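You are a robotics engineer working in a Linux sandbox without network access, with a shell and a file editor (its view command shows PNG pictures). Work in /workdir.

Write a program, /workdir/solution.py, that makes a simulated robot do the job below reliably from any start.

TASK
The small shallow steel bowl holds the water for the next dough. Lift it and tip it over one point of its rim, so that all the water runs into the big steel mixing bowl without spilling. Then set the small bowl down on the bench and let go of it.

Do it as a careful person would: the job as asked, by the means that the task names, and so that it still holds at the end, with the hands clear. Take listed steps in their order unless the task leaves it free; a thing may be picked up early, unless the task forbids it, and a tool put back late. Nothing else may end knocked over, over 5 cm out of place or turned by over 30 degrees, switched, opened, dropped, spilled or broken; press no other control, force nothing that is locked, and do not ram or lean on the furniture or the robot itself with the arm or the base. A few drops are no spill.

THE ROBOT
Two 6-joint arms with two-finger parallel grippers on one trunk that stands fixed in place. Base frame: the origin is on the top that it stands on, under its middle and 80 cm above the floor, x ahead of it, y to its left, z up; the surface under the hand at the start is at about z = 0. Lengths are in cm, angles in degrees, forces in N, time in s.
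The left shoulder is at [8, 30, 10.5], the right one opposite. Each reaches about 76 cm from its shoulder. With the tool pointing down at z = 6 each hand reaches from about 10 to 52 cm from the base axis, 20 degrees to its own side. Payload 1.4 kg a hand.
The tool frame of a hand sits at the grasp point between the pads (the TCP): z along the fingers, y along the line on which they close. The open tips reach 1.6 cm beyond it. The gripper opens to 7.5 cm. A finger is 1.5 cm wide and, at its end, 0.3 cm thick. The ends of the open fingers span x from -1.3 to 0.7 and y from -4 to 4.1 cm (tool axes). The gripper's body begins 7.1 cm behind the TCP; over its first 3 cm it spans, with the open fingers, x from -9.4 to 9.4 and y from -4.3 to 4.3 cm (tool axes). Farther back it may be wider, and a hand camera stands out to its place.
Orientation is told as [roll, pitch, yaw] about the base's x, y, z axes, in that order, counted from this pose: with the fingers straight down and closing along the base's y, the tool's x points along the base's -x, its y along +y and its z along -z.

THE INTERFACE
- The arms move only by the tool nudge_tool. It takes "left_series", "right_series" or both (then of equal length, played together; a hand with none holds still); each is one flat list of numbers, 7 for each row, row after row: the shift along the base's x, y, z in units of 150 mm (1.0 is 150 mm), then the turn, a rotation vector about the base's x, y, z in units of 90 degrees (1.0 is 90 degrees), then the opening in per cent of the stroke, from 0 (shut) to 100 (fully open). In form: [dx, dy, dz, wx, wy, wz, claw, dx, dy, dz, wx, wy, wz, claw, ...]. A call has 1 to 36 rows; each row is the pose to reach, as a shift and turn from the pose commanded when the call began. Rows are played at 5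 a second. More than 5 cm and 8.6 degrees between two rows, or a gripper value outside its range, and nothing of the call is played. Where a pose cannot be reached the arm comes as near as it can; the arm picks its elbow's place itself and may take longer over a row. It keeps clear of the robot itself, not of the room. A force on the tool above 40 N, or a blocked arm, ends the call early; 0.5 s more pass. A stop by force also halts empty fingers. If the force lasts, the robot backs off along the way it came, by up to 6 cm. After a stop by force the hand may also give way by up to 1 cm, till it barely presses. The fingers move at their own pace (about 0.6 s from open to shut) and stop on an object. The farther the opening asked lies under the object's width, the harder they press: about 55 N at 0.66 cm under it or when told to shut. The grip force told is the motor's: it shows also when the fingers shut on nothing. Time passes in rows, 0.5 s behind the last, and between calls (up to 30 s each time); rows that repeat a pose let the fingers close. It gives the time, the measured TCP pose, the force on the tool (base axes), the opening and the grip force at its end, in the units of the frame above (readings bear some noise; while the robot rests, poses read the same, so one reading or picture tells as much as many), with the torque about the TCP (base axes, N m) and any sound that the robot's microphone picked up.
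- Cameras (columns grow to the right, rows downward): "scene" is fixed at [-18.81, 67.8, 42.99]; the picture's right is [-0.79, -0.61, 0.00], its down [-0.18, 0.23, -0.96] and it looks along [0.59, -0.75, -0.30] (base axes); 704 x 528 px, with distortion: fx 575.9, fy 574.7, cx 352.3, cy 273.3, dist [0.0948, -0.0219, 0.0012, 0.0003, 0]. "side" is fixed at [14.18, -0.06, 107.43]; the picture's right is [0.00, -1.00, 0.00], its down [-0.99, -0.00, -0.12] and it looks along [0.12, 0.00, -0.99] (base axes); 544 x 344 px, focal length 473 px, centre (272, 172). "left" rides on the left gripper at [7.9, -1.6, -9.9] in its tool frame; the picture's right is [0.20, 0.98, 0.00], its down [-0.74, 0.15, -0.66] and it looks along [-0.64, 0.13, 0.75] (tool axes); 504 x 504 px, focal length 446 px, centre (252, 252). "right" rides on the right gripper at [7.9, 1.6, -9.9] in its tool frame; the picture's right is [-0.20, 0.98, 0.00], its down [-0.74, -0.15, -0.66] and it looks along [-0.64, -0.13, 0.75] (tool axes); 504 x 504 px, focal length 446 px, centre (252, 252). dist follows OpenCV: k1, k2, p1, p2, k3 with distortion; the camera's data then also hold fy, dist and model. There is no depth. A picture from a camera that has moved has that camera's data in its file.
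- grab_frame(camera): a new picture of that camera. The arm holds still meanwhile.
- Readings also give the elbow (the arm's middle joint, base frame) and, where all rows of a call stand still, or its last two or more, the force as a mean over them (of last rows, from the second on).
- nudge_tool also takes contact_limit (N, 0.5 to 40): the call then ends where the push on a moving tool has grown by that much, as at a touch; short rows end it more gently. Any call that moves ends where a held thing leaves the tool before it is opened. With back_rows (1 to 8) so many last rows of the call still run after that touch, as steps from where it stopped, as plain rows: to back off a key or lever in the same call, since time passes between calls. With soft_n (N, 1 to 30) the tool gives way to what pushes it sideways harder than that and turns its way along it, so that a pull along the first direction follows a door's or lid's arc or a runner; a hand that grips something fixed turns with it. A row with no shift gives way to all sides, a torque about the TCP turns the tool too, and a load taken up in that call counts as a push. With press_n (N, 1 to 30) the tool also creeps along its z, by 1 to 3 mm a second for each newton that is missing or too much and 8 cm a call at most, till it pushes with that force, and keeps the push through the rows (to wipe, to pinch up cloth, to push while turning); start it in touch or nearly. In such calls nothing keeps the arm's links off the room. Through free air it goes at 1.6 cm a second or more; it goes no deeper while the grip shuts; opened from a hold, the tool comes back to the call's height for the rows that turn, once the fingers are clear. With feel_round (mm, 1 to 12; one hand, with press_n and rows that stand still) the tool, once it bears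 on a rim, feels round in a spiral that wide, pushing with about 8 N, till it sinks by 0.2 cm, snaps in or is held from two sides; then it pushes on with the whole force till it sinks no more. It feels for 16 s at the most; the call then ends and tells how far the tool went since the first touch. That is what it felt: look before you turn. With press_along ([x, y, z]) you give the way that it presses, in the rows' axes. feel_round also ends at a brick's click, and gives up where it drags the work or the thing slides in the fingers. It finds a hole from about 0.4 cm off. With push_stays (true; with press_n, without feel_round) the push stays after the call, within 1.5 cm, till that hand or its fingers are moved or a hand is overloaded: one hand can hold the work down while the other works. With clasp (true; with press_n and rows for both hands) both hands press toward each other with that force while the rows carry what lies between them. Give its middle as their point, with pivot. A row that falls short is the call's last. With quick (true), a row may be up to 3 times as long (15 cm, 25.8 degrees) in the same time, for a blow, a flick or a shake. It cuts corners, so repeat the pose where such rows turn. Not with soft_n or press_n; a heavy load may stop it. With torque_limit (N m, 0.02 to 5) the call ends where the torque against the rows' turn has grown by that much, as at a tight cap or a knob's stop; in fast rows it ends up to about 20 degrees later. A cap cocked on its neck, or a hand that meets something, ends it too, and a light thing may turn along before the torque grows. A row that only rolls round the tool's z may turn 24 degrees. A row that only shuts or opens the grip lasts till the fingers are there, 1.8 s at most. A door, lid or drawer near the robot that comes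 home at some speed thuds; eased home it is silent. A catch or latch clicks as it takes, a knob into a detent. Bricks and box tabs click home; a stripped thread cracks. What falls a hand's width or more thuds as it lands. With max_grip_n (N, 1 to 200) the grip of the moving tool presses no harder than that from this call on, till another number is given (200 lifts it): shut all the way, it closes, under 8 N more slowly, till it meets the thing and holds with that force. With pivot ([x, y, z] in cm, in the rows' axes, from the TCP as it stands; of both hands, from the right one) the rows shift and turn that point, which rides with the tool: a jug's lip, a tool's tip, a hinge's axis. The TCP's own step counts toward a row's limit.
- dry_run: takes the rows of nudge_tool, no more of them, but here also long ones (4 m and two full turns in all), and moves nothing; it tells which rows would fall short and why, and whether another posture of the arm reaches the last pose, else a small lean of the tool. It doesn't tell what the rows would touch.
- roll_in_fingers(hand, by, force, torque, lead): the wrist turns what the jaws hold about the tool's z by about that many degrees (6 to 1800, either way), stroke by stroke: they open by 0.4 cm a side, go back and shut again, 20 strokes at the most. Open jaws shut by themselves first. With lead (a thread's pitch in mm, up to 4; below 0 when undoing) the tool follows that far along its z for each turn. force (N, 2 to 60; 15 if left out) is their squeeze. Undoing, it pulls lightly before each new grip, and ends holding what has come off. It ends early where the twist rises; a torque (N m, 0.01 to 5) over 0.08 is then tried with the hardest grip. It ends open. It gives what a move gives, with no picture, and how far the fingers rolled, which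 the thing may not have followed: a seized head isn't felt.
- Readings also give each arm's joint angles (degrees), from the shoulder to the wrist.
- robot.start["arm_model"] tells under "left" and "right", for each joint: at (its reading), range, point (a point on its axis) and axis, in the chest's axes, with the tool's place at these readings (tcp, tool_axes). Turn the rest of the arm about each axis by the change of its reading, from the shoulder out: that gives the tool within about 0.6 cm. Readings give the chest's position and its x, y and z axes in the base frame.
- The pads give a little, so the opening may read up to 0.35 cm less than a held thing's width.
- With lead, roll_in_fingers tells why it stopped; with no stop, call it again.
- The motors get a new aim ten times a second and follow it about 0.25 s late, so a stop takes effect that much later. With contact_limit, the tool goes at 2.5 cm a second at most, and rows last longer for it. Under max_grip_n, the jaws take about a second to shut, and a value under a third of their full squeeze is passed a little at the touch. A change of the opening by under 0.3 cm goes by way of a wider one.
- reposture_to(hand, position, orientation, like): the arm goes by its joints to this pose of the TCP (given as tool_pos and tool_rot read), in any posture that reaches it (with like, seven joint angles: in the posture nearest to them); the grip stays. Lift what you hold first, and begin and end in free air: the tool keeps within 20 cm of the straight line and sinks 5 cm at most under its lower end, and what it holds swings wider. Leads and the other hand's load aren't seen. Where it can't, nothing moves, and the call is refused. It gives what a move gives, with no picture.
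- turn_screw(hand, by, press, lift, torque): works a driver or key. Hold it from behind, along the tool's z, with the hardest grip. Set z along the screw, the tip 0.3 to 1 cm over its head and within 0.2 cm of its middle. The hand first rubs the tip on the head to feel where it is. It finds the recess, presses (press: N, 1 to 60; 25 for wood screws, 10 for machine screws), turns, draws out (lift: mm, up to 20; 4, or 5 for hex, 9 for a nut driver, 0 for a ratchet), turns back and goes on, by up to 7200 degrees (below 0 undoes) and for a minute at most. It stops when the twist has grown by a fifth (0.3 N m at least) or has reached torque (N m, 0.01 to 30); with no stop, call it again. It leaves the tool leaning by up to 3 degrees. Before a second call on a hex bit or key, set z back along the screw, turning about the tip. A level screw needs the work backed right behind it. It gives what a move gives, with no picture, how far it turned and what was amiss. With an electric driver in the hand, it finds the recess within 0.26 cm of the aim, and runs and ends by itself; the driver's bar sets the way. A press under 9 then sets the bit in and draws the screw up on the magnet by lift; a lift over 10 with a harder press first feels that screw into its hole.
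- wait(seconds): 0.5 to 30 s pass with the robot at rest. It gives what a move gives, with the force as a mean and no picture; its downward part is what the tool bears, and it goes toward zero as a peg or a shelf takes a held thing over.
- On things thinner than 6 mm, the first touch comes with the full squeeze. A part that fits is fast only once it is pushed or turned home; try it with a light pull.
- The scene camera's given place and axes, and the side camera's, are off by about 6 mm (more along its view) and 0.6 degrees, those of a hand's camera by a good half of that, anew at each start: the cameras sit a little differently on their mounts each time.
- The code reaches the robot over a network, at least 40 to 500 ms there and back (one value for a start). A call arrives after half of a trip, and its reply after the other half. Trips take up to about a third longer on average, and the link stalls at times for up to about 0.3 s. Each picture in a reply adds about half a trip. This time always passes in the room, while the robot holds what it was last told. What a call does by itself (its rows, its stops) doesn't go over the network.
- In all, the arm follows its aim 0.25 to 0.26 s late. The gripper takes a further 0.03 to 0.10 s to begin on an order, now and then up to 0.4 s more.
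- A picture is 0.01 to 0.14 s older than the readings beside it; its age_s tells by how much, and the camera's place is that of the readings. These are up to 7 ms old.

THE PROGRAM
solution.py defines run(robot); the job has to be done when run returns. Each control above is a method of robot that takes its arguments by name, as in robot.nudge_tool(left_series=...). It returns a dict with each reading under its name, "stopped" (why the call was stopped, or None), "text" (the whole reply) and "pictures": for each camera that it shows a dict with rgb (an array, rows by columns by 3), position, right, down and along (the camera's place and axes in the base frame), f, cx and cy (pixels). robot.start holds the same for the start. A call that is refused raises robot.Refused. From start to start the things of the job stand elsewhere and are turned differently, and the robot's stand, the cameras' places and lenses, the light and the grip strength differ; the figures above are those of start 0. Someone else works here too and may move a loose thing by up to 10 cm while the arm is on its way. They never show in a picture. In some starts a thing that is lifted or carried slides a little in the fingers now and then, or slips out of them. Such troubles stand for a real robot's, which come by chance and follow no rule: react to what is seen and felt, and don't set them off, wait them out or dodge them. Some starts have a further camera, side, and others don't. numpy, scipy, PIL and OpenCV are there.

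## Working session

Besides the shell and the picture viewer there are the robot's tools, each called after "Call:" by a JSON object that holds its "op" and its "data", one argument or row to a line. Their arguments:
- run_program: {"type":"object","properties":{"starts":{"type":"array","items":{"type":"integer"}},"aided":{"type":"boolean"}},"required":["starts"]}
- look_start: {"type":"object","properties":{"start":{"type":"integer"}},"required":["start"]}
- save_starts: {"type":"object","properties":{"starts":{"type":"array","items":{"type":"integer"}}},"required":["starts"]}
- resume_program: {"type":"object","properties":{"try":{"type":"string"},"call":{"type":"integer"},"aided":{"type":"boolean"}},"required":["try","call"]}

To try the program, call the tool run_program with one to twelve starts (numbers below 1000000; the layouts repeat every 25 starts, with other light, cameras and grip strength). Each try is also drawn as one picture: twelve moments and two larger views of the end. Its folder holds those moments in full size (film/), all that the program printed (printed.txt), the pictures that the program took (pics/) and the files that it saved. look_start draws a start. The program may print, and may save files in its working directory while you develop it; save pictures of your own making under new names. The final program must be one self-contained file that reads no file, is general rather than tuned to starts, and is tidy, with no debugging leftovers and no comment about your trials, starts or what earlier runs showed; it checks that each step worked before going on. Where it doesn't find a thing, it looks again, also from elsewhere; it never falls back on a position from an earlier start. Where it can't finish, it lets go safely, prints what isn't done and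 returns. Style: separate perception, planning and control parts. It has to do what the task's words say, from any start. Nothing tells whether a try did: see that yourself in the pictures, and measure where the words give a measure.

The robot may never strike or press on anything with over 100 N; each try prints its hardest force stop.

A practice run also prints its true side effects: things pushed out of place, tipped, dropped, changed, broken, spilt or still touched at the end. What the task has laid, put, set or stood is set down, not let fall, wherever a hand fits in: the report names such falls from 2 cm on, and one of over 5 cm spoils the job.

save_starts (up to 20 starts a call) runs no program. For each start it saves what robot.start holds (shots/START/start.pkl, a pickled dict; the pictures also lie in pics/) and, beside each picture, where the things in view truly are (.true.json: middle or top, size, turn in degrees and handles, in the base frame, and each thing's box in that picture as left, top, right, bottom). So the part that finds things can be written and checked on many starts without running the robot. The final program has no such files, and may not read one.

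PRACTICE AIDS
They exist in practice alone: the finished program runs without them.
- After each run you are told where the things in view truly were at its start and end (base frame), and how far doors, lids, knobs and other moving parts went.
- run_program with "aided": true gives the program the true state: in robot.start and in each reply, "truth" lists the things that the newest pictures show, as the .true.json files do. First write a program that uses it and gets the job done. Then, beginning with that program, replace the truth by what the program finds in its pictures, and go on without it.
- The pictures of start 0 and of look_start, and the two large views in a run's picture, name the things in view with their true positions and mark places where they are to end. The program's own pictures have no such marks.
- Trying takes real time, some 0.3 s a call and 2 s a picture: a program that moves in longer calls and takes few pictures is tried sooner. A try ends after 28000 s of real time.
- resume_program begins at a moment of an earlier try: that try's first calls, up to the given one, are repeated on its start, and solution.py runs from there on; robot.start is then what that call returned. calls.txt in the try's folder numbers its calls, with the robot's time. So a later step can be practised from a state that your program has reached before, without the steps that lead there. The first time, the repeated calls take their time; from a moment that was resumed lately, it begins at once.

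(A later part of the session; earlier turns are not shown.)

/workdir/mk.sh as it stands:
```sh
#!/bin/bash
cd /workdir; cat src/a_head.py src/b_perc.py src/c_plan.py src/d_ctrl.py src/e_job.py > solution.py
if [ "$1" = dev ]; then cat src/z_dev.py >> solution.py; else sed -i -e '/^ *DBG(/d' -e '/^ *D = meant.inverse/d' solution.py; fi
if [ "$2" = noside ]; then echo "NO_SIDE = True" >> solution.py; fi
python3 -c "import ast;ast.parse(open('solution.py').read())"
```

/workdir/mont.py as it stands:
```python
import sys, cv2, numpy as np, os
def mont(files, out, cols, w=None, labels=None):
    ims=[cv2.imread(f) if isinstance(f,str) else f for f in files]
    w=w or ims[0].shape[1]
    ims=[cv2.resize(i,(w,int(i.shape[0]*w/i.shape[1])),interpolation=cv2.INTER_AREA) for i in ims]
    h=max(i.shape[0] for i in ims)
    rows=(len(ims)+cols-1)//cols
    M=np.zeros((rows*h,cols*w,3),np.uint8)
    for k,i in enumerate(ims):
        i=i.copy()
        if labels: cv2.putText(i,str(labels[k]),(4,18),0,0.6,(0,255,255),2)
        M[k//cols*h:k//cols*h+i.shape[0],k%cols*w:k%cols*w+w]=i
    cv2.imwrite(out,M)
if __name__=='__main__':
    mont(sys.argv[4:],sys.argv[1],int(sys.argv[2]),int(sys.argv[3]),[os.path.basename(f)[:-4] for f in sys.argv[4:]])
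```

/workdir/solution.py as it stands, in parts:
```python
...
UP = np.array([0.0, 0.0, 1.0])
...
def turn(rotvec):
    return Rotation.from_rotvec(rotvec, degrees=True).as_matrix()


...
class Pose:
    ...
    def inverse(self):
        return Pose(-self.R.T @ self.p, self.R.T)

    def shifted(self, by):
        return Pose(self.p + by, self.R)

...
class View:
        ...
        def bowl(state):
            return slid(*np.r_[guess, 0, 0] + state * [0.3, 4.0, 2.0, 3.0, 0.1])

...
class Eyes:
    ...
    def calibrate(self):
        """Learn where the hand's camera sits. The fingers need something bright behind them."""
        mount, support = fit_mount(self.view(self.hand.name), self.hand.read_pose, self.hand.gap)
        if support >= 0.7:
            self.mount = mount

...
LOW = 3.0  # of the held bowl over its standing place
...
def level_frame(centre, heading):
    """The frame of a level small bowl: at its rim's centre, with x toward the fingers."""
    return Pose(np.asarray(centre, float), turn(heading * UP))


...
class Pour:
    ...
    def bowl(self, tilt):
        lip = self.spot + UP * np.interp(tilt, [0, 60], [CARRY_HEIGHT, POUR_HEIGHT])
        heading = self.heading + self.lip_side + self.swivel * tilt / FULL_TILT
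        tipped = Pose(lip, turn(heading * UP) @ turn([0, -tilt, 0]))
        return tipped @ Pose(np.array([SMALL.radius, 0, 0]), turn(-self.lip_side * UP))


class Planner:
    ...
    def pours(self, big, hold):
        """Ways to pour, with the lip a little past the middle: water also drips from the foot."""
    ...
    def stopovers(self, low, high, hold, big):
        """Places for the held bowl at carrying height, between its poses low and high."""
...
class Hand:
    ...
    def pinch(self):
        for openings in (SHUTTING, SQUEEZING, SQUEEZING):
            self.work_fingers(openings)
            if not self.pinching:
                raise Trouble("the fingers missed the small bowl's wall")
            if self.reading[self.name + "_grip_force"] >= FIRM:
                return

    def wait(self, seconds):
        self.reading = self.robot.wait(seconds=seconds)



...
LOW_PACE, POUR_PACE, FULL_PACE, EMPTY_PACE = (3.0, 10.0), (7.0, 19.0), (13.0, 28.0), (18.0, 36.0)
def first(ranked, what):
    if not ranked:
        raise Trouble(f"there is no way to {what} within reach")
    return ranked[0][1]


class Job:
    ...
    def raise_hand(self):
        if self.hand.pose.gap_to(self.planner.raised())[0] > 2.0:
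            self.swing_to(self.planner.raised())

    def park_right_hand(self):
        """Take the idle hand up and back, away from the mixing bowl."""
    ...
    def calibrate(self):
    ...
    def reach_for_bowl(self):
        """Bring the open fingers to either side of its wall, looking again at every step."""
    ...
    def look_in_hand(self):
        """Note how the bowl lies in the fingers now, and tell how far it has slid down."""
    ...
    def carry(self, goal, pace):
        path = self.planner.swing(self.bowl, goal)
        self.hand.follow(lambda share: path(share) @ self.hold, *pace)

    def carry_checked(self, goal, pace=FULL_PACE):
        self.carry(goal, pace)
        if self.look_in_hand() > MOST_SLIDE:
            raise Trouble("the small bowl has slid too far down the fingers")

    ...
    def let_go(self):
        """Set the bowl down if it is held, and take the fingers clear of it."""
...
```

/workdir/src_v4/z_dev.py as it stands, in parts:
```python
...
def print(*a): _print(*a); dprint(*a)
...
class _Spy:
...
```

Call:
{"op": "run_program", "data": {
  "starts": [53,54,55,56,57,58,59,60,61,62,63,64]
}}

```text
start 53: the program ran to its end; ended at 81 s after 38 calls; force stops 0; side effects: none; picture: runs/015_start53/film.png
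truly, at the start (base frame, cm): small steel bowl middle [30.6, 29.1, 2.1], turned 13.0 degrees; steel mixing bowl middle [27.5, -7.0, 6.3], turned 151.0 degrees; open bag of flour middle [53.0, -43.0, 9.4], turned -98.0 degrees; sunflower oil bottle middle [59.0, 35.0, 13.7], turned -80.0 degrees; sponge middle [21.0, -37.0, 1.6]; lid middle [59.0, 35.0, 26.8], turned -80.0 degrees; bread bags box middle [41.0, 62.0, 12.0], turned -94.0 degrees; dial middle [19.0, 55.0, 4.8], turned to 0.0 degrees (shut 0.0, open 355.0); kitchen timer middle [19.0, 55.0, 1.7], turned -90.0 degrees
truly, at the end (base frame, cm): small steel bowl middle [30.8, 29.3, 2.1], turned 11.0 degrees; steel mixing bowl middle [27.5, -7.0, 6.3], turned 151.0 degrees; sponge middle [21.0, -37.0, 1.6]; open bag of flour middle [53.0, -43.0, 9.4], turned -98.0 degrees; lid middle [59.0, 35.0, 26.8], turned -80.0 degrees; sunflower oil bottle middle [59.0, 35.0, 13.7], turned -80.0 degrees; bread bags box middle [41.0, 62.0, 12.0], turned -94.0 degrees; dial middle [19.0, 55.0, 4.8], turned to 0.0 degrees (shut 0.0, open 355.0); kitchen timer middle [19.0, 55.0, 1.7], turned -90.0 degrees
truly, parts that move: dial turns from 0 (shut) to 355 (open) degrees: 0 at the start, 0 to 0 on the way, 0 at the end
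Done: poured, set down and let go.

start 54: the program ran to its end; ended at 77 s after 36 calls; force stops 0; side effects: none; picture: runs/015_start54/film.png
truly, at the start (base frame, cm): small steel bowl middle [35.0, 24.9, 2.1], turned -130.0 degrees; steel mixing bowl middle [30.4, -16.0, 6.3], turned -163.0 degrees; sunflower oil bottle middle [59.0, 30.0, 13.7], turned -80.0 degrees; open bag of flour middle [53.0, -48.0, 9.4], turned -98.0 degrees; lid middle [59.0, 30.0, 26.8], turned -80.0 degrees; sponge middle [21.0, -42.0, 1.6]; bread bags box middle [41.0, 57.0, 12.0], turned -94.0 degrees; dial middle [19.0, 50.0, 4.8], turned to 0.0 degrees (shut 0.0, open 355.0); kitchen timer middle [19.0, 50.0, 1.7], turned -90.0 degrees
truly, at the end (base frame, cm): small steel bowl middle [35.3, 25.2, 2.1], turned -126.0 degrees; steel mixing bowl middle [30.4, -16.0, 6.3], turned -163.0 degrees; lid middle [59.0, 30.0, 26.8], turned -80.0 degrees; sponge middle [21.0, -42.0, 1.6]; open bag of flour middle [53.0, -48.0, 9.4], turned -98.0 degrees; sunflower oil bottle middle [59.0, 30.0, 13.7], turned -80.0 degrees; bread bags box middle [41.0, 57.0, 12.0], turned -94.0 degrees; dial middle [19.0, 50.0, 4.8], turned to 0.0 degrees (shut 0.0, open 355.0); kitchen timer middle [19.0, 50.0, 1.7], turned -90.0 degrees
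truly, parts that move: dial turns from 0 (shut) to 355 (open) degrees: 0 at the start, 0 to 0 on the way, 0 at the end
Done: poured, set down and let go.

start 55: the program ran to its end; ended at 89 s after 36 calls; force stops 0; side effects: none; picture: runs/015_start55/film.png
truly, at the start (base frame, cm): small steel bowl middle [35.0, 29.0, 2.1], turned 19.0 degrees; steel mixing bowl middle [29.4, -5.1, 6.3], turned 22.0 degrees; open bag of flour middle [53.0, -38.0, 9.4], turned -98.0 degrees; sunflower oil bottle middle [59.0, 40.0, 13.7], turned -80.0 degrees; sponge middle [21.0, -32.0, 1.6]; bread bags box middle [41.0, 67.0, 12.0], turned -94.0 degrees; dial middle [19.0, 60.0, 4.8], turned to 0.0 degrees (shut 0.0, open 355.0); kitchen timer middle [19.0, 60.0, 1.7], turned -90.0 degrees
truly, at the end (base frame, cm): small steel bowl middle [35.3, 29.1, 2.1], turned 17.0 degrees; steel mixing bowl middle [29.4, -5.1, 6.3], turned 22.0 degrees; sponge middle [21.0, -32.0, 1.6]; open bag of flour middle [53.0, -38.0, 9.4], turned -98.0 degrees; sunflower oil bottle middle [59.0, 40.0, 13.7], turned -80.0 degrees; bread bags box middle [41.0, 67.0, 12.0], turned -94.0 degrees; dial middle [19.0, 60.0, 4.8], turned to 0.0 degrees (shut 0.0, open 355.0)
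truly, parts that move: dial turns from 0 (shut) to 355 (open) degrees: 0 at the start, 0 to 0 on the way, 0 at the end
Done: poured, set down and let go.

start 56: the program ran to its end; ended at 92 s after 38 calls; force stops 0; side effects: none; picture: runs/015_start56/film.png
truly, at the start (base frame, cm): small steel bowl middle [27.4, 21.5, 2.1], turned -115.0 degrees; steel mixing bowl middle [22.4, -5.9, 6.3], turned -97.0 degrees; open bag of flour middle [53.0, -43.0, 9.4], turned -98.0 degrees; sunflower oil bottle middle [59.0, 35.0, 13.7], turned -80.0 degrees; sponge middle [21.0, -37.0, 1.6]; lid middle [59.0, 35.0, 26.8], turned -80.0 degrees; bread bags box middle [41.0, 62.0, 12.0], turned -94.0 degrees; dial middle [19.0, 55.0, 4.8], turned to 0.0 degrees (shut 0.0, open 355.0); kitchen timer middle [19.0, 55.0, 1.7], turned -90.0 degrees
truly, at the end (base frame, cm): small steel bowl middle [27.5, 21.4, 2.1], turned -120.0 degrees; steel mixing bowl middle [22.4, -5.9, 6.3], turned -97.0 degrees; sponge middle [21.0, -37.0, 1.6]; lid middle [59.0, 35.0, 26.8], turned -80.0 degrees; open bag of flour middle [53.0, -43.0, 9.4], turned -98.0 degrees; sunflower oil bottle middle [59.0, 35.0, 13.7], turned -80.0 degrees; bread bags box middle [41.0, 62.0, 12.0], turned -94.0 degrees; dial middle [19.0, 55.0, 4.8], turned to 0.0 degrees (shut 0.0, open 355.0); kitchen timer middle [19.0, 55.0, 1.7], turned -90.0 degrees
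truly, parts that move: dial turns from 0 (shut) to 355 (open) degrees: 0 at the start, 0 to 0 on the way, 0 at the end
Done: poured, set down and let go.

start 57: the program ran to its end; ended at 79 s after 36 calls; force stops 0; side effects: none; picture: runs/015_start57/film.png
truly, at the start (base frame, cm): small steel bowl middle [21.6, 24.9, 2.1], turned -54.0 degrees; steel mixing bowl middle [25.4, -6.9, 6.3], turned -160.0 degrees; open bag of flour middle [53.0, -43.0, 9.4], turned -98.0 degrees; sunflower oil bottle middle [59.0, 35.0, 13.7], turned -80.0 degrees; sponge middle [21.0, -37.0, 1.6]; lid middle [59.0, 35.0, 26.8], turned -80.0 degrees; bread bags box middle [41.0, 62.0, 12.0], turned -94.0 degrees; dial middle [19.0, 55.0, 4.8], turned to 0.0 degrees (shut 0.0, open 355.0); kitchen timer middle [19.0, 55.0, 1.7], turned -90.0 degrees
truly, at the end (base frame, cm): small steel bowl middle [22.0, 25.0, 2.1], turned -58.0 degrees; steel mixing bowl middle [25.4, -6.9, 6.3], turned -160.0 degrees; sponge middle [21.0, -37.0, 1.6]; lid middle [59.0, 35.0, 26.8], turned -80.0 degrees; open bag of flour middle [53.0, -43.0, 9.4], turned -98.0 degrees; sunflower oil bottle middle [59.0, 35.0, 13.7], turned -80.0 degrees; bread bags box middle [41.0, 62.0, 12.0], turned -94.0 degrees; dial middle [19.0, 55.0, 4.8], turned to 0.0 degrees (shut 0.0, open 355.0); kitchen timer middle [19.0, 55.0, 1.7], turned -90.0 degrees
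truly, parts that move: dial turns from 0 (shut) to 355 (open) degrees: 0 at the start, 0 to 0 on the way, 0 at the end
Done: poured, set down and let go.

start 58: the program ran to its end; ended at 79 s after 37 calls; force stops 0; side effects: none; picture: runs/015_start58/film.png
truly, at the start (base frame, cm): small steel bowl middle [31.5, 25.8, 2.1], turned -52.0 degrees; steel mixing bowl middle [34.4, -0.4, 6.3], turned 154.0 degrees; open bag of flour middle [53.0, -43.0, 9.4], turned -98.0 degrees; sunflower oil bottle middle [59.0, 35.0, 13.7], turned -80.0 degrees; sponge middle [21.0, -37.0, 1.6]; bread bags box middle [41.0, 62.0, 12.0], turned -94.0 degrees; dial middle [19.0, 55.0, 4.8], turned to 0.0 degrees (shut 0.0, open 355.0); kitchen timer middle [19.0, 55.0, 1.7], turned -90.0 degrees
truly, at the end (base frame, cm): small steel bowl middle [31.7, 25.8, 2.1], turned -57.0 degrees; steel mixing bowl middle [34.4, -0.4, 6.3], turned 154.0 degrees; sponge middle [21.0, -37.0, 1.6]; open bag of flour middle [53.0, -43.0, 9.4], turned -98.0 degrees; sunflower oil bottle middle [59.0, 35.0, 13.7], turned -80.0 degrees; bread bags box middle [41.0, 62.0, 12.0], turned -94.0 degrees; dial middle [19.0, 55.0, 4.8], turned to 0.0 degrees (shut 0.0, open 355.0)
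truly, parts that move: dial turns from 0 (shut) to 355 (open) degrees: 0 at the start, 0 to 0 on the way, 0 at the end
Done: poured, set down and let go.

start 59: the program ran to its end; ended at 88 s after 38 calls; force stops 0; side effects: none; picture: runs/015_start59/film.png
truly, at the start (base frame, cm): small steel bowl middle [23.3, 35.4, 2.1], turned 131.0 degrees; steel mixing bowl middle [35.8, 2.5, 6.3], turned -57.0 degrees; open bag of flour middle [53.0, -33.0, 9.4], turned -98.0 degrees; sponge middle [21.0, -27.0, 1.6]; sunflower oil bottle middle [59.0, 45.0, 13.7], turned -80.0 degrees; lid middle [59.0, 45.0, 26.8], turned -80.0 degrees; bread bags box middle [41.0, 72.0, 12.0], turned -94.0 degrees
truly, at the end (base frame, cm): small steel bowl middle [23.5, 35.7, 2.1], turned 133.0 degrees; steel mixing bowl middle [35.8, 2.5, 6.3], turned -57.0 degrees; open bag of flour middle [53.0, -33.0, 9.4], turned -98.0 degrees; sponge middle [21.0, -27.0, 1.6]; lid middle [59.0, 45.0, 26.8], turned -80.0 degrees; sunflower oil bottle middle [59.0, 45.0, 13.7], turned -80.0 degrees
Done: poured, set down and let go.

start 60: the program ran to its end; ended at 83 s after 36 calls; force stops 0; side effects: none; picture: runs/015_start60/film.png
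truly, at the start (base frame, cm): small steel bowl middle [21.2, 34.9, 2.1], turned -177.0 degrees; steel mixing bowl middle [22.9, -2.8, 6.3], turned -103.0 degrees; open bag of flour middle [53.0, -33.0, 9.4], turned -98.0 degrees; sponge middle [21.0, -27.0, 1.6]; sunflower oil bottle middle [59.0, 45.0, 13.7], turned -80.0 degrees; lid middle [59.0, 45.0, 26.8], turned -80.0 degrees; bread bags box middle [41.0, 72.0, 12.0], turned -94.0 degrees
truly, at the end (base frame, cm): small steel bowl middle [21.2, 35.1, 2.1], turned 176.0 degrees; steel mixing bowl middle [22.9, -2.8, 6.3], turned -103.0 degrees; open bag of flour middle [53.0, -33.0, 9.4], turned -98.0 degrees; sponge middle [21.0, -27.0, 1.6]; lid middle [59.0, 45.0, 26.8], turned -80.0 degrees; sunflower oil bottle middle [59.0, 45.0, 13.7], turned -80.0 degrees
truly, parts that move: dial turns from 0 (shut) to 355 (open) degrees: 0 at the start, 0 to 0 on the way, 0 at the end
Done: poured, set down and let go.

start 61: the program ran to its end; ended at 82 s after 36 calls; force stops 0; side effects: none; picture: runs/015_start61/film.png
truly, at the start (base frame, cm): small steel bowl middle [25.6, 31.3, 2.1], turned 126.0 degrees; steel mixing bowl middle [36.8, -7.7, 6.3], turned 53.0 degrees; open bag of flour middle [53.0, -43.0, 9.4], turned -98.0 degrees; sunflower oil bottle middle [59.0, 35.0, 13.7], turned -80.0 degrees; sponge middle [21.0, -37.0, 1.6]; lid middle [59.0, 35.0, 26.8], turned -80.0 degrees; bread bags box middle [41.0, 62.0, 12.0], turned -94.0 degrees; dial middle [19.0, 55.0, 4.8], turned to 0.0 degrees (shut 0.0, open 355.0)
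truly, at the end (base frame, cm): small steel bowl middle [25.8, 31.5, 2.1], turned 123.0 degrees; steel mixing bowl middle [36.8, -7.7, 6.3], turned 53.0 degrees; sponge middle [21.0, -37.0, 1.6]; open bag of flour middle [53.0, -43.0, 9.4], turned -98.0 degrees; lid middle [59.0, 35.0, 26.8], turned -80.0 degrees; sunflower oil bottle middle [59.0, 35.0, 13.7], turned -80.0 degrees; bread bags box middle [41.0, 62.0, 12.0], turned -94.0 degrees; dial middle [19.0, 55.0, 4.8], turned to 0.0 degrees (shut 0.0, open 355.0); kitchen timer middle [19.0, 55.0, 1.7], turned -90.0 degrees
truly, parts that move: dial turns from 0 (shut) to 355 (open) degrees: 0 at the start, 0 to 0 on the way, 0 at the end
Done: poured, set down and let go.

start 62: the program ran to its end; ended at 88 s after 36 calls; force stops 0; side effects: none; picture: runs/015_start62/film.png
truly, at the start (base frame, cm): small steel bowl middle [38.0, 34.4, 2.1], turned 136.0 degrees; steel mixing bowl middle [21.1, -2.7, 6.3], turned 172.0 degrees; open bag of flour middle [53.0, -33.0, 9.4], turned -98.0 degrees; sponge middle [21.0, -27.0, 1.6]; sunflower oil bottle middle [59.0, 45.0, 13.7], turned -80.0 degrees; lid middle [59.0, 45.0, 26.8], turned -80.0 degrees; bread bags box middle [41.0, 72.0, 12.0], turned -94.0 degrees
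truly, at the end (base frame, cm): small steel bowl middle [38.2, 34.8, 2.1], turned 138.0 degrees; steel mixing bowl middle [21.1, -2.7, 6.3], turned 172.0 degrees; open bag of flour middle [53.0, -33.0, 9.4], turned -98.0 degrees; sponge middle [21.0, -27.0, 1.6]; lid middle [59.0, 45.0, 26.8], turned -80.0 degrees; sunflower oil bottle middle [59.0, 45.0, 13.7], turned -80.0 degrees
Done: poured, set down and let go.

start 63: the program ran to its end; ended at 84 s after 38 calls; force stops 0; side effects: none; picture: runs/015_start63/film.png
truly, at the start (base frame, cm): small steel bowl middle [36.9, 30.9, 2.1], turned -165.0 degrees; steel mixing bowl middle [31.1, -3.5, 6.3], turned -3.0 degrees; open bag of flour middle [53.0, -43.0, 9.4], turned -98.0 degrees; sunflower oil bottle middle [59.0, 35.0, 13.7], turned -80.0 degrees; sponge middle [21.0, -37.0, 1.6]; lid middle [59.0, 35.0, 26.8], turned -80.0 degrees; bread bags box middle [41.0, 62.0, 12.0], turned -94.0 degrees; dial middle [19.0, 55.0, 4.8], turned to 0.0 degrees (shut 0.0, open 355.0)
truly, at the end (base frame, cm): small steel bowl middle [37.1, 30.8, 2.1], turned -167.0 degrees; steel mixing bowl middle [31.1, -3.5, 6.3], turned -3.0 degrees; sponge middle [21.0, -37.0, 1.6]; lid middle [59.0, 35.0, 26.8], turned -80.0 degrees; open bag of flour middle [53.0, -43.0, 9.4], turned -98.0 degrees; sunflower oil bottle middle [59.0, 35.0, 13.7], turned -80.0 degrees; bread bags box middle [41.0, 62.0, 12.0], turned -94.0 degrees; dial middle [19.0, 55.0, 4.8], turned to 0.0 degrees (shut 0.0, open 355.0); kitchen timer middle [19.0, 55.0, 1.7], turned -90.0 degrees
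truly, parts that move: dial turns from 0 (shut) to 355 (open) degrees: 0 at the start, 0 to 0 on the way, 0 at the end
Done: poured, set down and let go.

start 64: the program ran to its end; ended at 90 s after 36 calls; force stops 0; side effects: none; picture: runs/015_start64/film.png
truly, at the start (base frame, cm): small steel bowl middle [29.6, 23.0, 2.1], turned 170.0 degrees; steel mixing bowl middle [30.7, -10.2, 6.3], turned -65.0 degrees; sunflower oil bottle middle [54.0, 35.0, 13.7], turned -80.0 degrees; open bag of flour middle [48.0, -43.0, 9.4], turned -98.0 degrees; lid middle [54.0, 35.0, 26.8], turned -80.0 degrees; sponge middle [16.0, -37.0, 1.6]; bread bags box middle [36.0, 62.0, 12.0], turned -94.0 degrees
truly, at the end (base frame, cm): small steel bowl middle [29.9, 22.9, 2.1], turned 168.0 degrees; steel mixing bowl middle [30.7, -10.2, 6.3], turned -65.0 degrees; lid middle [54.0, 35.0, 26.8], turned -80.0 degrees; open bag of flour middle [48.0, -43.0, 9.4], turned -98.0 degrees; sponge middle [16.0, -37.0, 1.6]; sunflower oil bottle middle [54.0, 35.0, 13.7], turned -80.0 degrees; bread bags box middle [36.0, 62.0, 12.0], turned -94.0 degrees
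Done: poured, set down and let go.
```

```bash
cd /workdir; cat > fin.py <<'E'
import sys,glob,cv2,numpy as np,os
from mont import mont
# end scene picture beside the last hand picture of the standing bowl
ims=[];lab=[]
for run in sys.argv[2:]:
    a=cv2.imread(sorted(glob.glob(run+'/film/*.png'))[-1]); b=cv2.imread(sorted(glob.glob(run+'/pics/*_left.png'))[-1])
    a=cv2.resize(a,(704,528))[120:528]; b=cv2.resize(b[:300,100:],(404,300)); b=np.vstack([b,np.zeros((108,404,3),np.uint8)])
    im=(255*(np.hstack([a,b])/255.)**0.7).astype(np.uint8)
    ims.append(im);lab.append(os.path.basename(run))
mont(ims,sys.argv[1],2,950,labels=lab)
E
python3 fin.py v/a.png runs/015_start5[3-8]; python3 fin.py v/b.png runs/015_start59 runs/015_start6[0-4]; ls runs/015_start53/film; python3 -c "
import cv2;print(cv2.imread('runs/015_start53/film/00_0s.png').shape)"
```

```text
00_0s.png
01_6s.png
02_16s.png
03_22s.png
04_31s.png
05_37s.png
06_51s.png
07_59s.png
08_66s.png
09_72s.png
10_81s.png
11_81s.png
(400, 640, 3)
```

View /workdir/v/a.png

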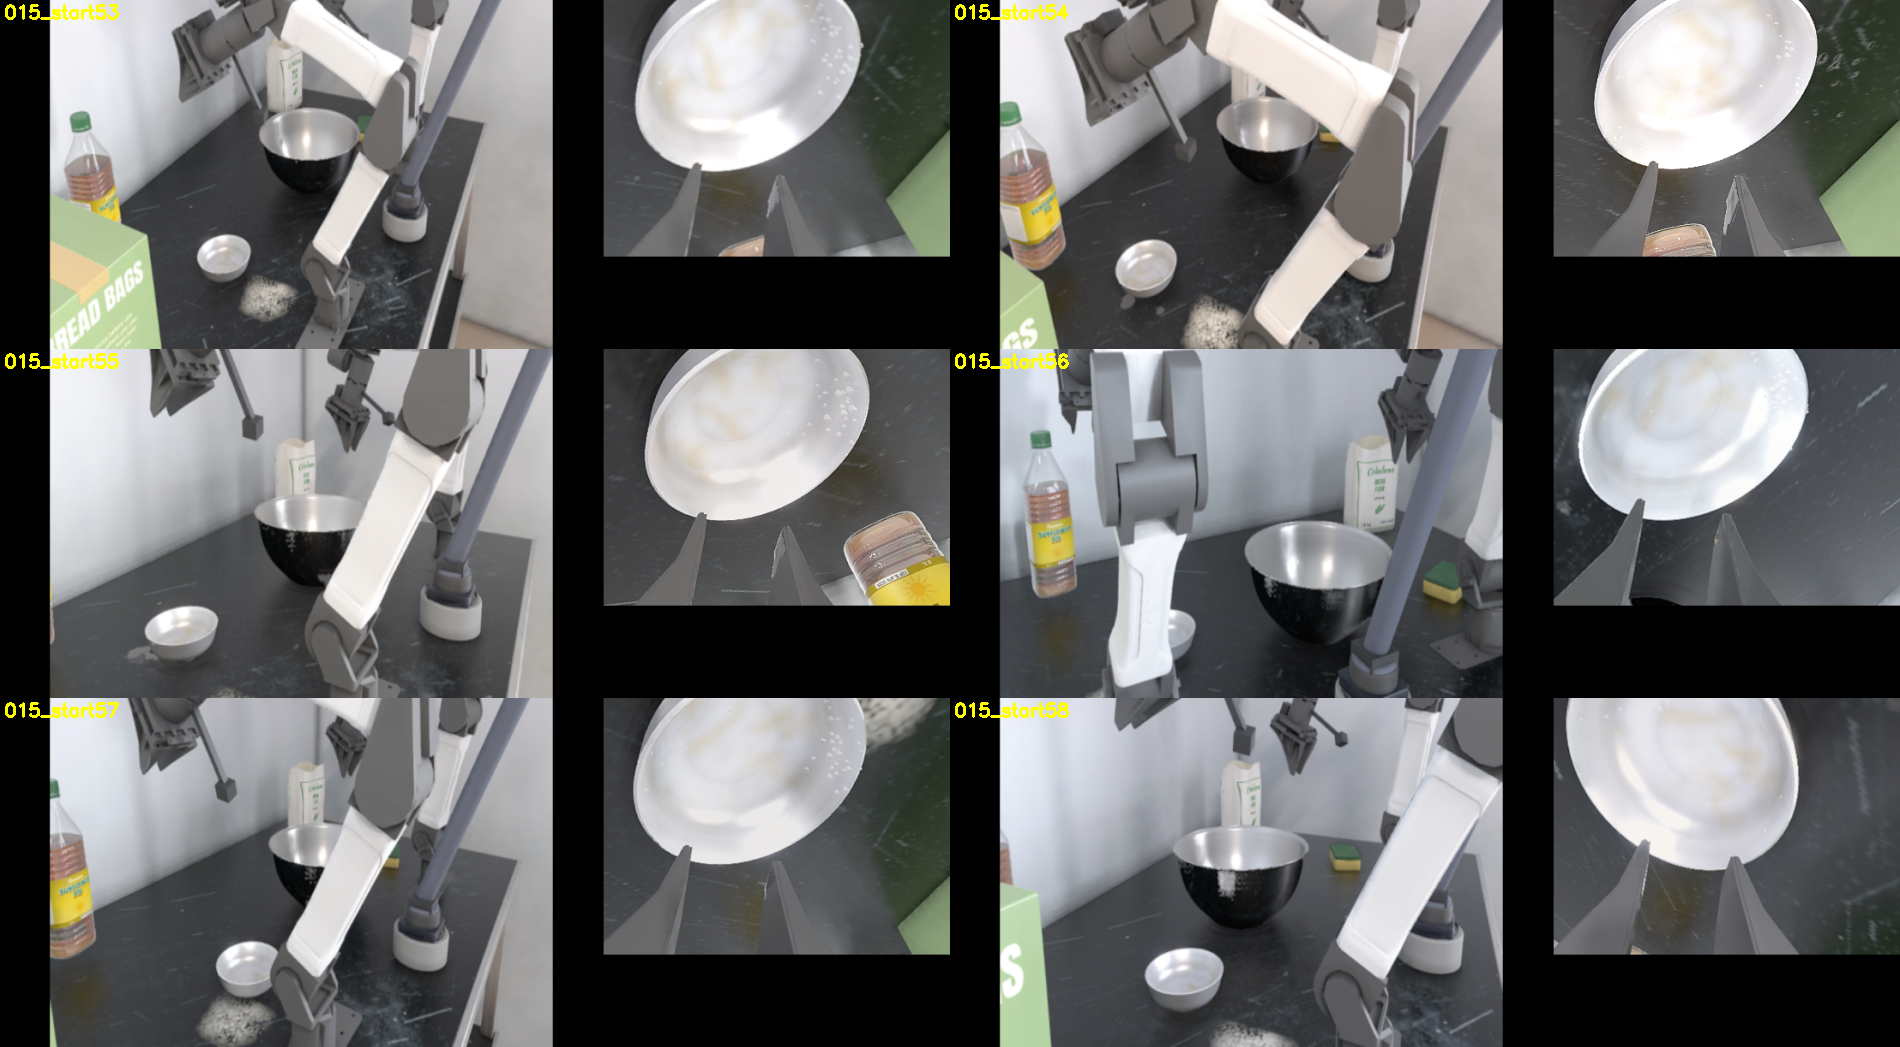

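View /workdir/v/b.png

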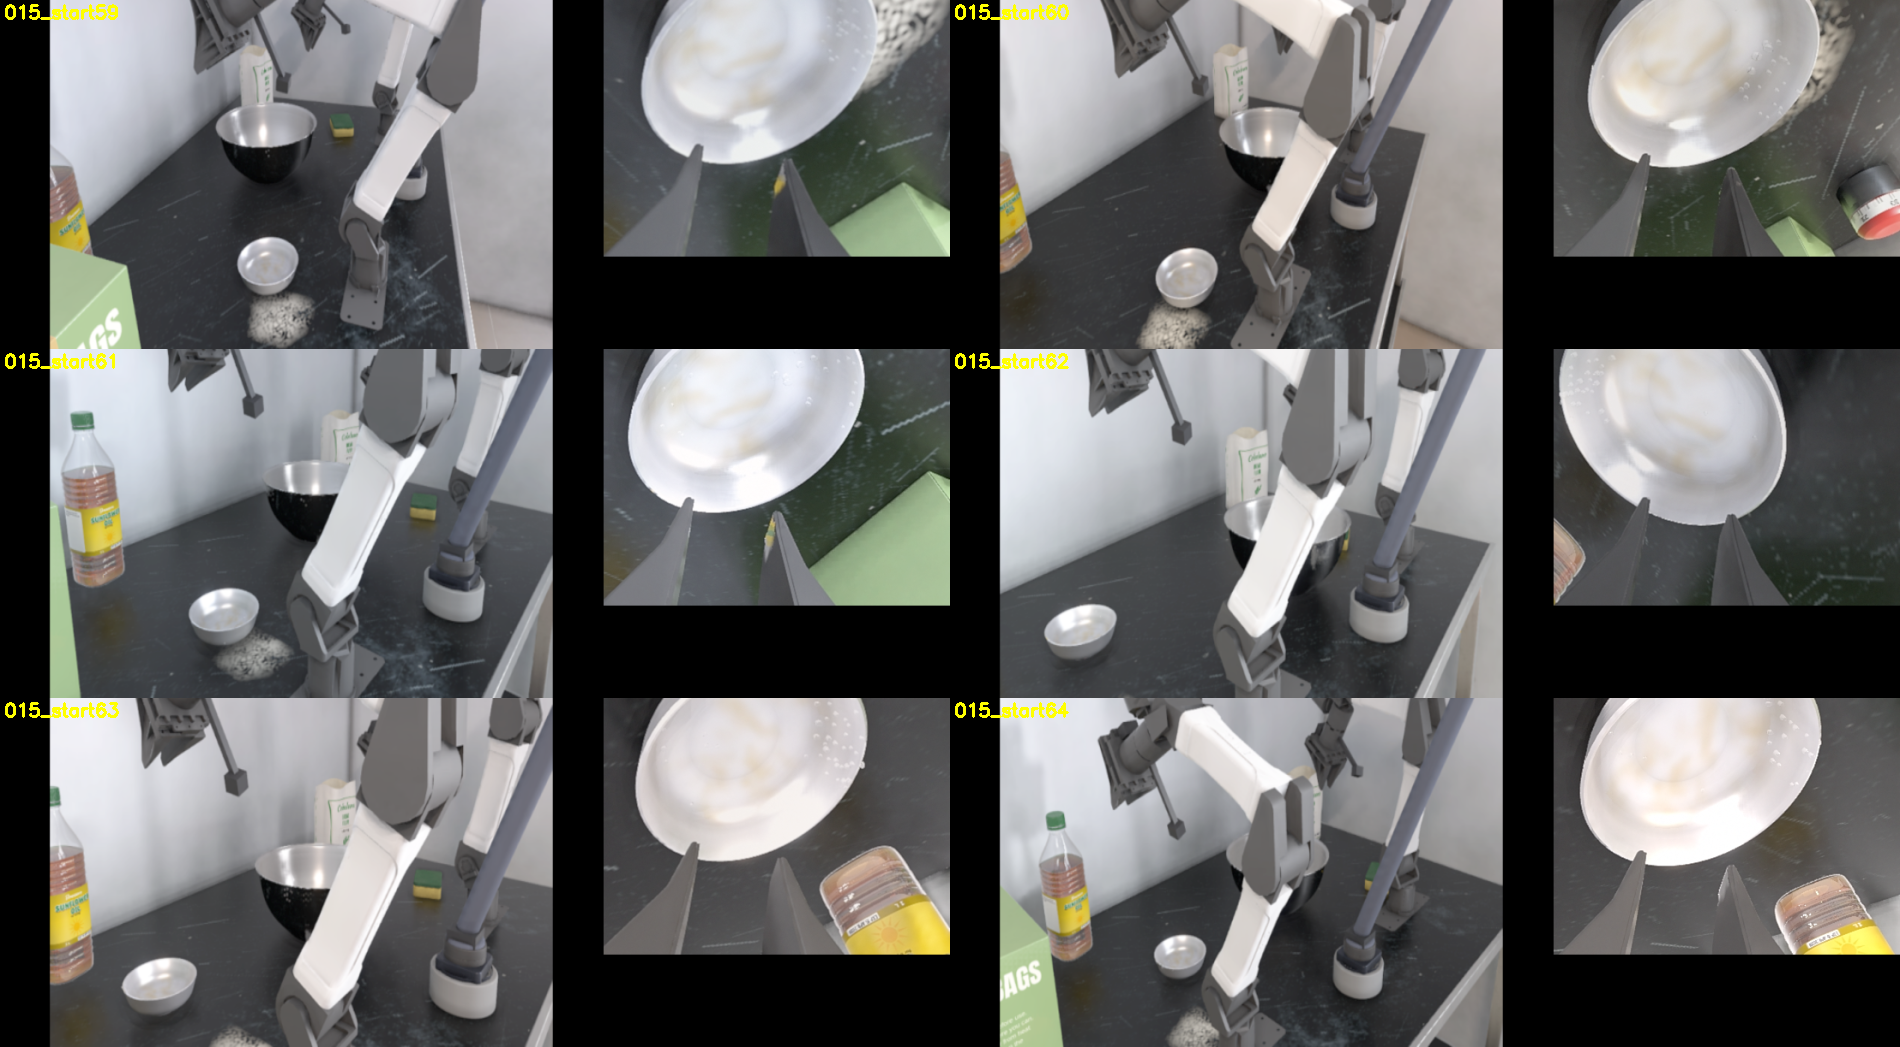

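```bash
cd /workdir; cat runs/015_start54/calls.txt | cut -c1-60 | sed -n 10,40p | tr '\n' '|'; echo; ls runs/015_start54/pics/*left.png runs/015_start55/pics/*left.png | sed 's/.*pics.//' | tr '\n' ' '; python3 - <<'E'
import cv2,glob,numpy as np,os
from mont import mont
ims=[];lab=[]
for run,(x,y) in (('runs/015_start54',(155,335)),('runs/015_start55',(130,350))):
    for f in sorted(glob.glob(run+'/film/*.png'))[2:]:
        a=cv2.imread(f)[y-90:y+50,x-80:x+100]
        ims.append((255*(cv2.resize(a,None,fx=2,fy=2,interpolation=cv2.INTER_CUBIC)/255.)**0.6).astype(np.uint8));lab.append(run[-2:]+' '+os.path.basename(f))
mont(ims,'v/a.png',5,320,labels=lab)
E
```

```text
10 16.9 s nudge_tool|11 16.9 s grab_frame|12 19.8 s nudge_tool|13 19.8 s grab_frame|14 26.9 s nudge_tool|15 29.5 s nudge_tool|16 29.6 s grab_frame|17 33.6 s nudge_tool|18 33.6 s grab_frame|19 34.3 s dry_run|20 39.6 s nudge_tool|21 39.7 s grab_frame|22 40.2 s grab_frame|23 47.8 s nudge_tool|24 49.5 s wait|25 49.6 s grab_frame|26 54.4 s nudge_tool|27 58.7 s nudge_tool|28 58.8 s grab_frame|29 62.2 s nudge_tool|30 62.3 s grab_frame|31 65.3 s nudge_tool|32 68.6 s nudge_tool|33 71.2 s nudge_tool|34 73.6 s nudge_tool|35 73.6 s grab_frame|36 77.0 s nudge_tool|
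000_left.png 006_left.png 011_left.png 013_left.png 016_left.png 020_left.png 023_left.png 027_left.png 032_left.png 036_left.png 039_left.png 045_left.png 000_left.png 006_left.png 011_left.png 014_left.png 017_left.png 021_left.png 024_left.png 028_left.png 033_left.png 037_left.png 040_left.png 046_left.png 
```

View /workdir/v/a.png

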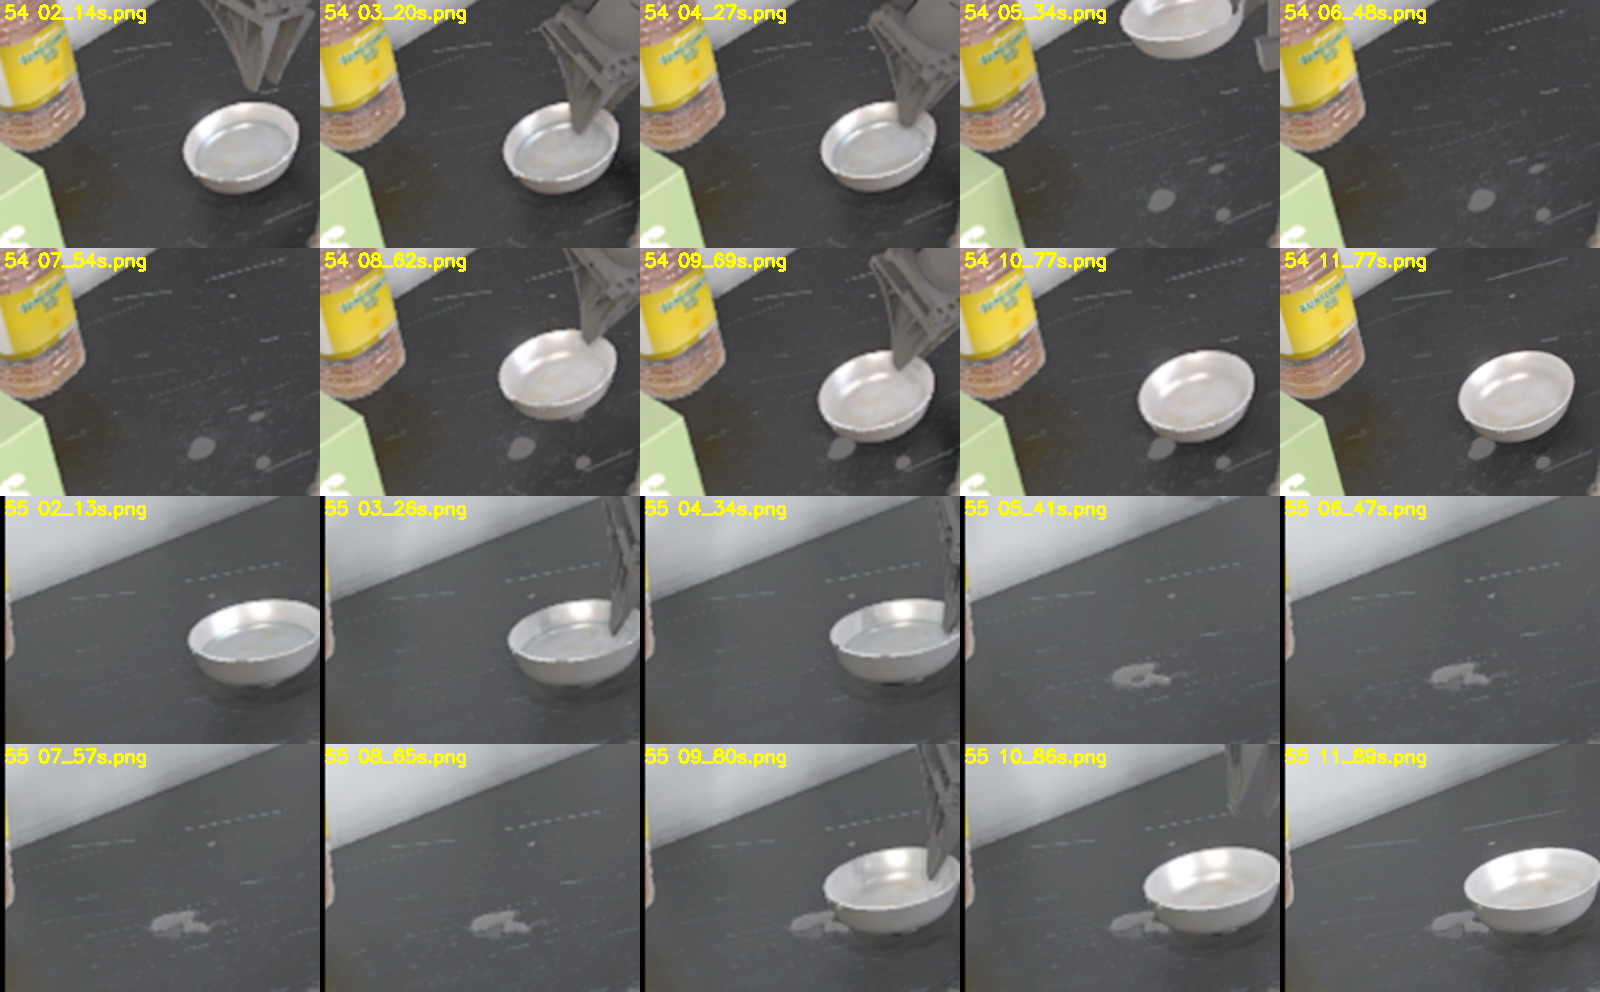

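```bash
cd /workdir; python3 - <<'E'
import cv2,glob,numpy as np,os
from mont import mont
fs=['runs/015_start54/pics/%03d_left.png'%i for i in (16,20,23,27)]+['runs/015_start55/pics/%03d_left.png'%i for i in (17,21,24,28)]
ims=[cv2.imread(f)[20:380,130:] for f in fs]
mont(ims,'v/a.png',4,374,labels=[f[14:16]+f[-13:] for f in fs])
E
ls runs/015_start54; head -c 600 runs/015_start54/pics/020_left.json
```

```text
calls.txt
film
film.png
pics
printed.txt
solution.py
{"position": [23.24, 15.29, 9.55], "right": [-0.2676, 0.9453, 0.1865], "down": [0.2663, -0.1136, 0.9571], "along": [0.926, 0.3058, -0.2213], "f": 445.5, "cx": 252.0, "cy": 252.0, "age_s": 0.044}
```

View /workdir/v/a.png

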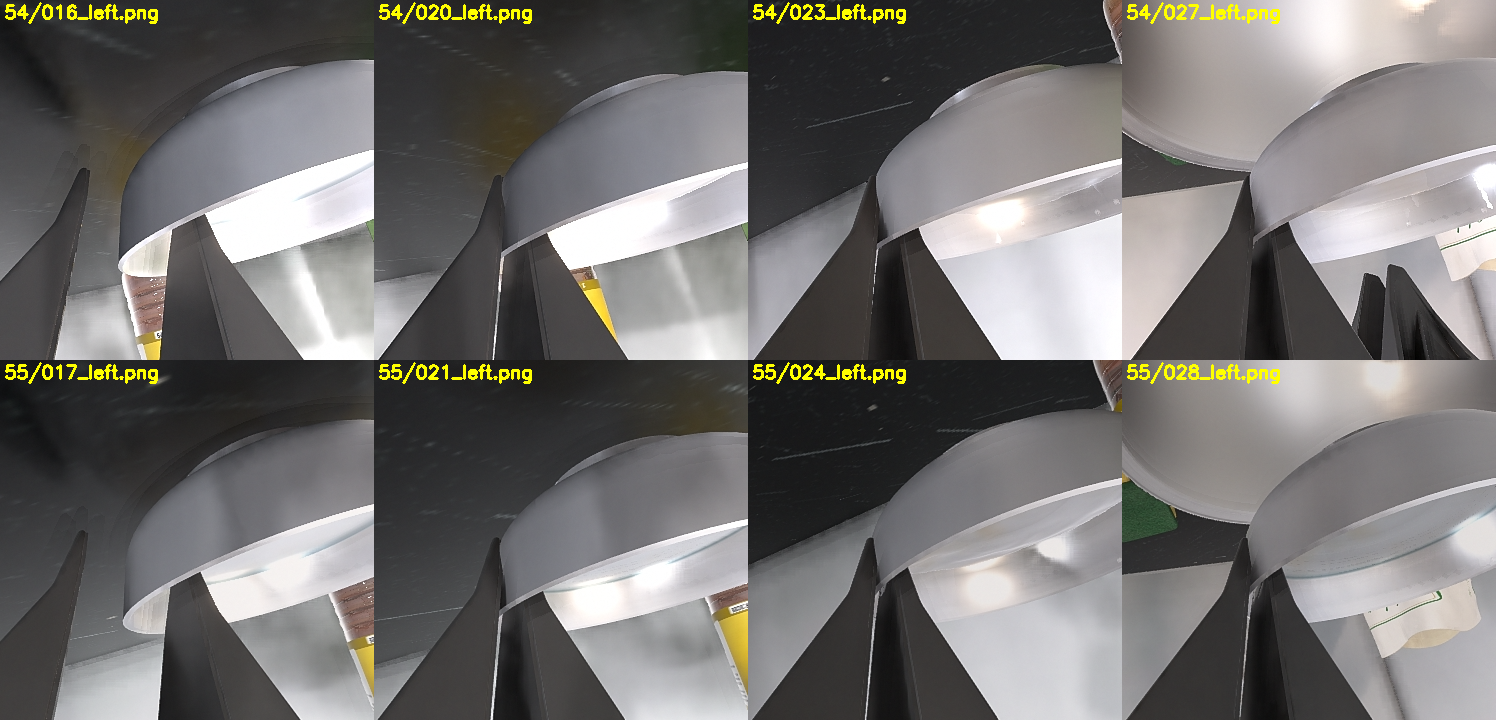

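```bash
cd /workdir; ./mk.sh dev; cat >> solution.py <<'E'

def run(robot):
    spy = _Spy(robot)
    job = Job(spy)
    job.park_right_hand(); job.calibrate(); job.reach_for_bowl()
    x = [t for t in robot.start['truth'] if t['name'].startswith('small')][0]['centre'][0]
    tilt = {31: 17.0, 22: 18.5, 23: 20.0, 37: 22.0, 30: 25.0}[round(x)]
    standing = level_frame(job.home, job.grip.heading)
    job.hand.pinch(); job.hold = standing.inverse() @ job.hand.pose
    low = standing.shifted(LOW * UP)
    job.carry_checked(low, LOW_PACE)
    job.carry(Pose(low.p + UP, low.R @ turn([0, -tilt, 0])), (3.0, 5.0))
    job.hand.wait(1.0); job.look_in_hand()
    job.carry(low, (3.0, 5.0))
    job.lift = None
    pour = first(job.planner.pours(job.big, job.hold), "pour")
    job.carry_checked(first(job.planner.stopovers(low, pour.bowl(0), job.hold, job.big), "carry"))
    job.pour()
    spy.grab_frame(camera='side')
    job.let_go(); job.raise_hand()
    spy.grab_frame(camera='side')
    print('tilt', tilt)
E
```

```text
(no output)
```

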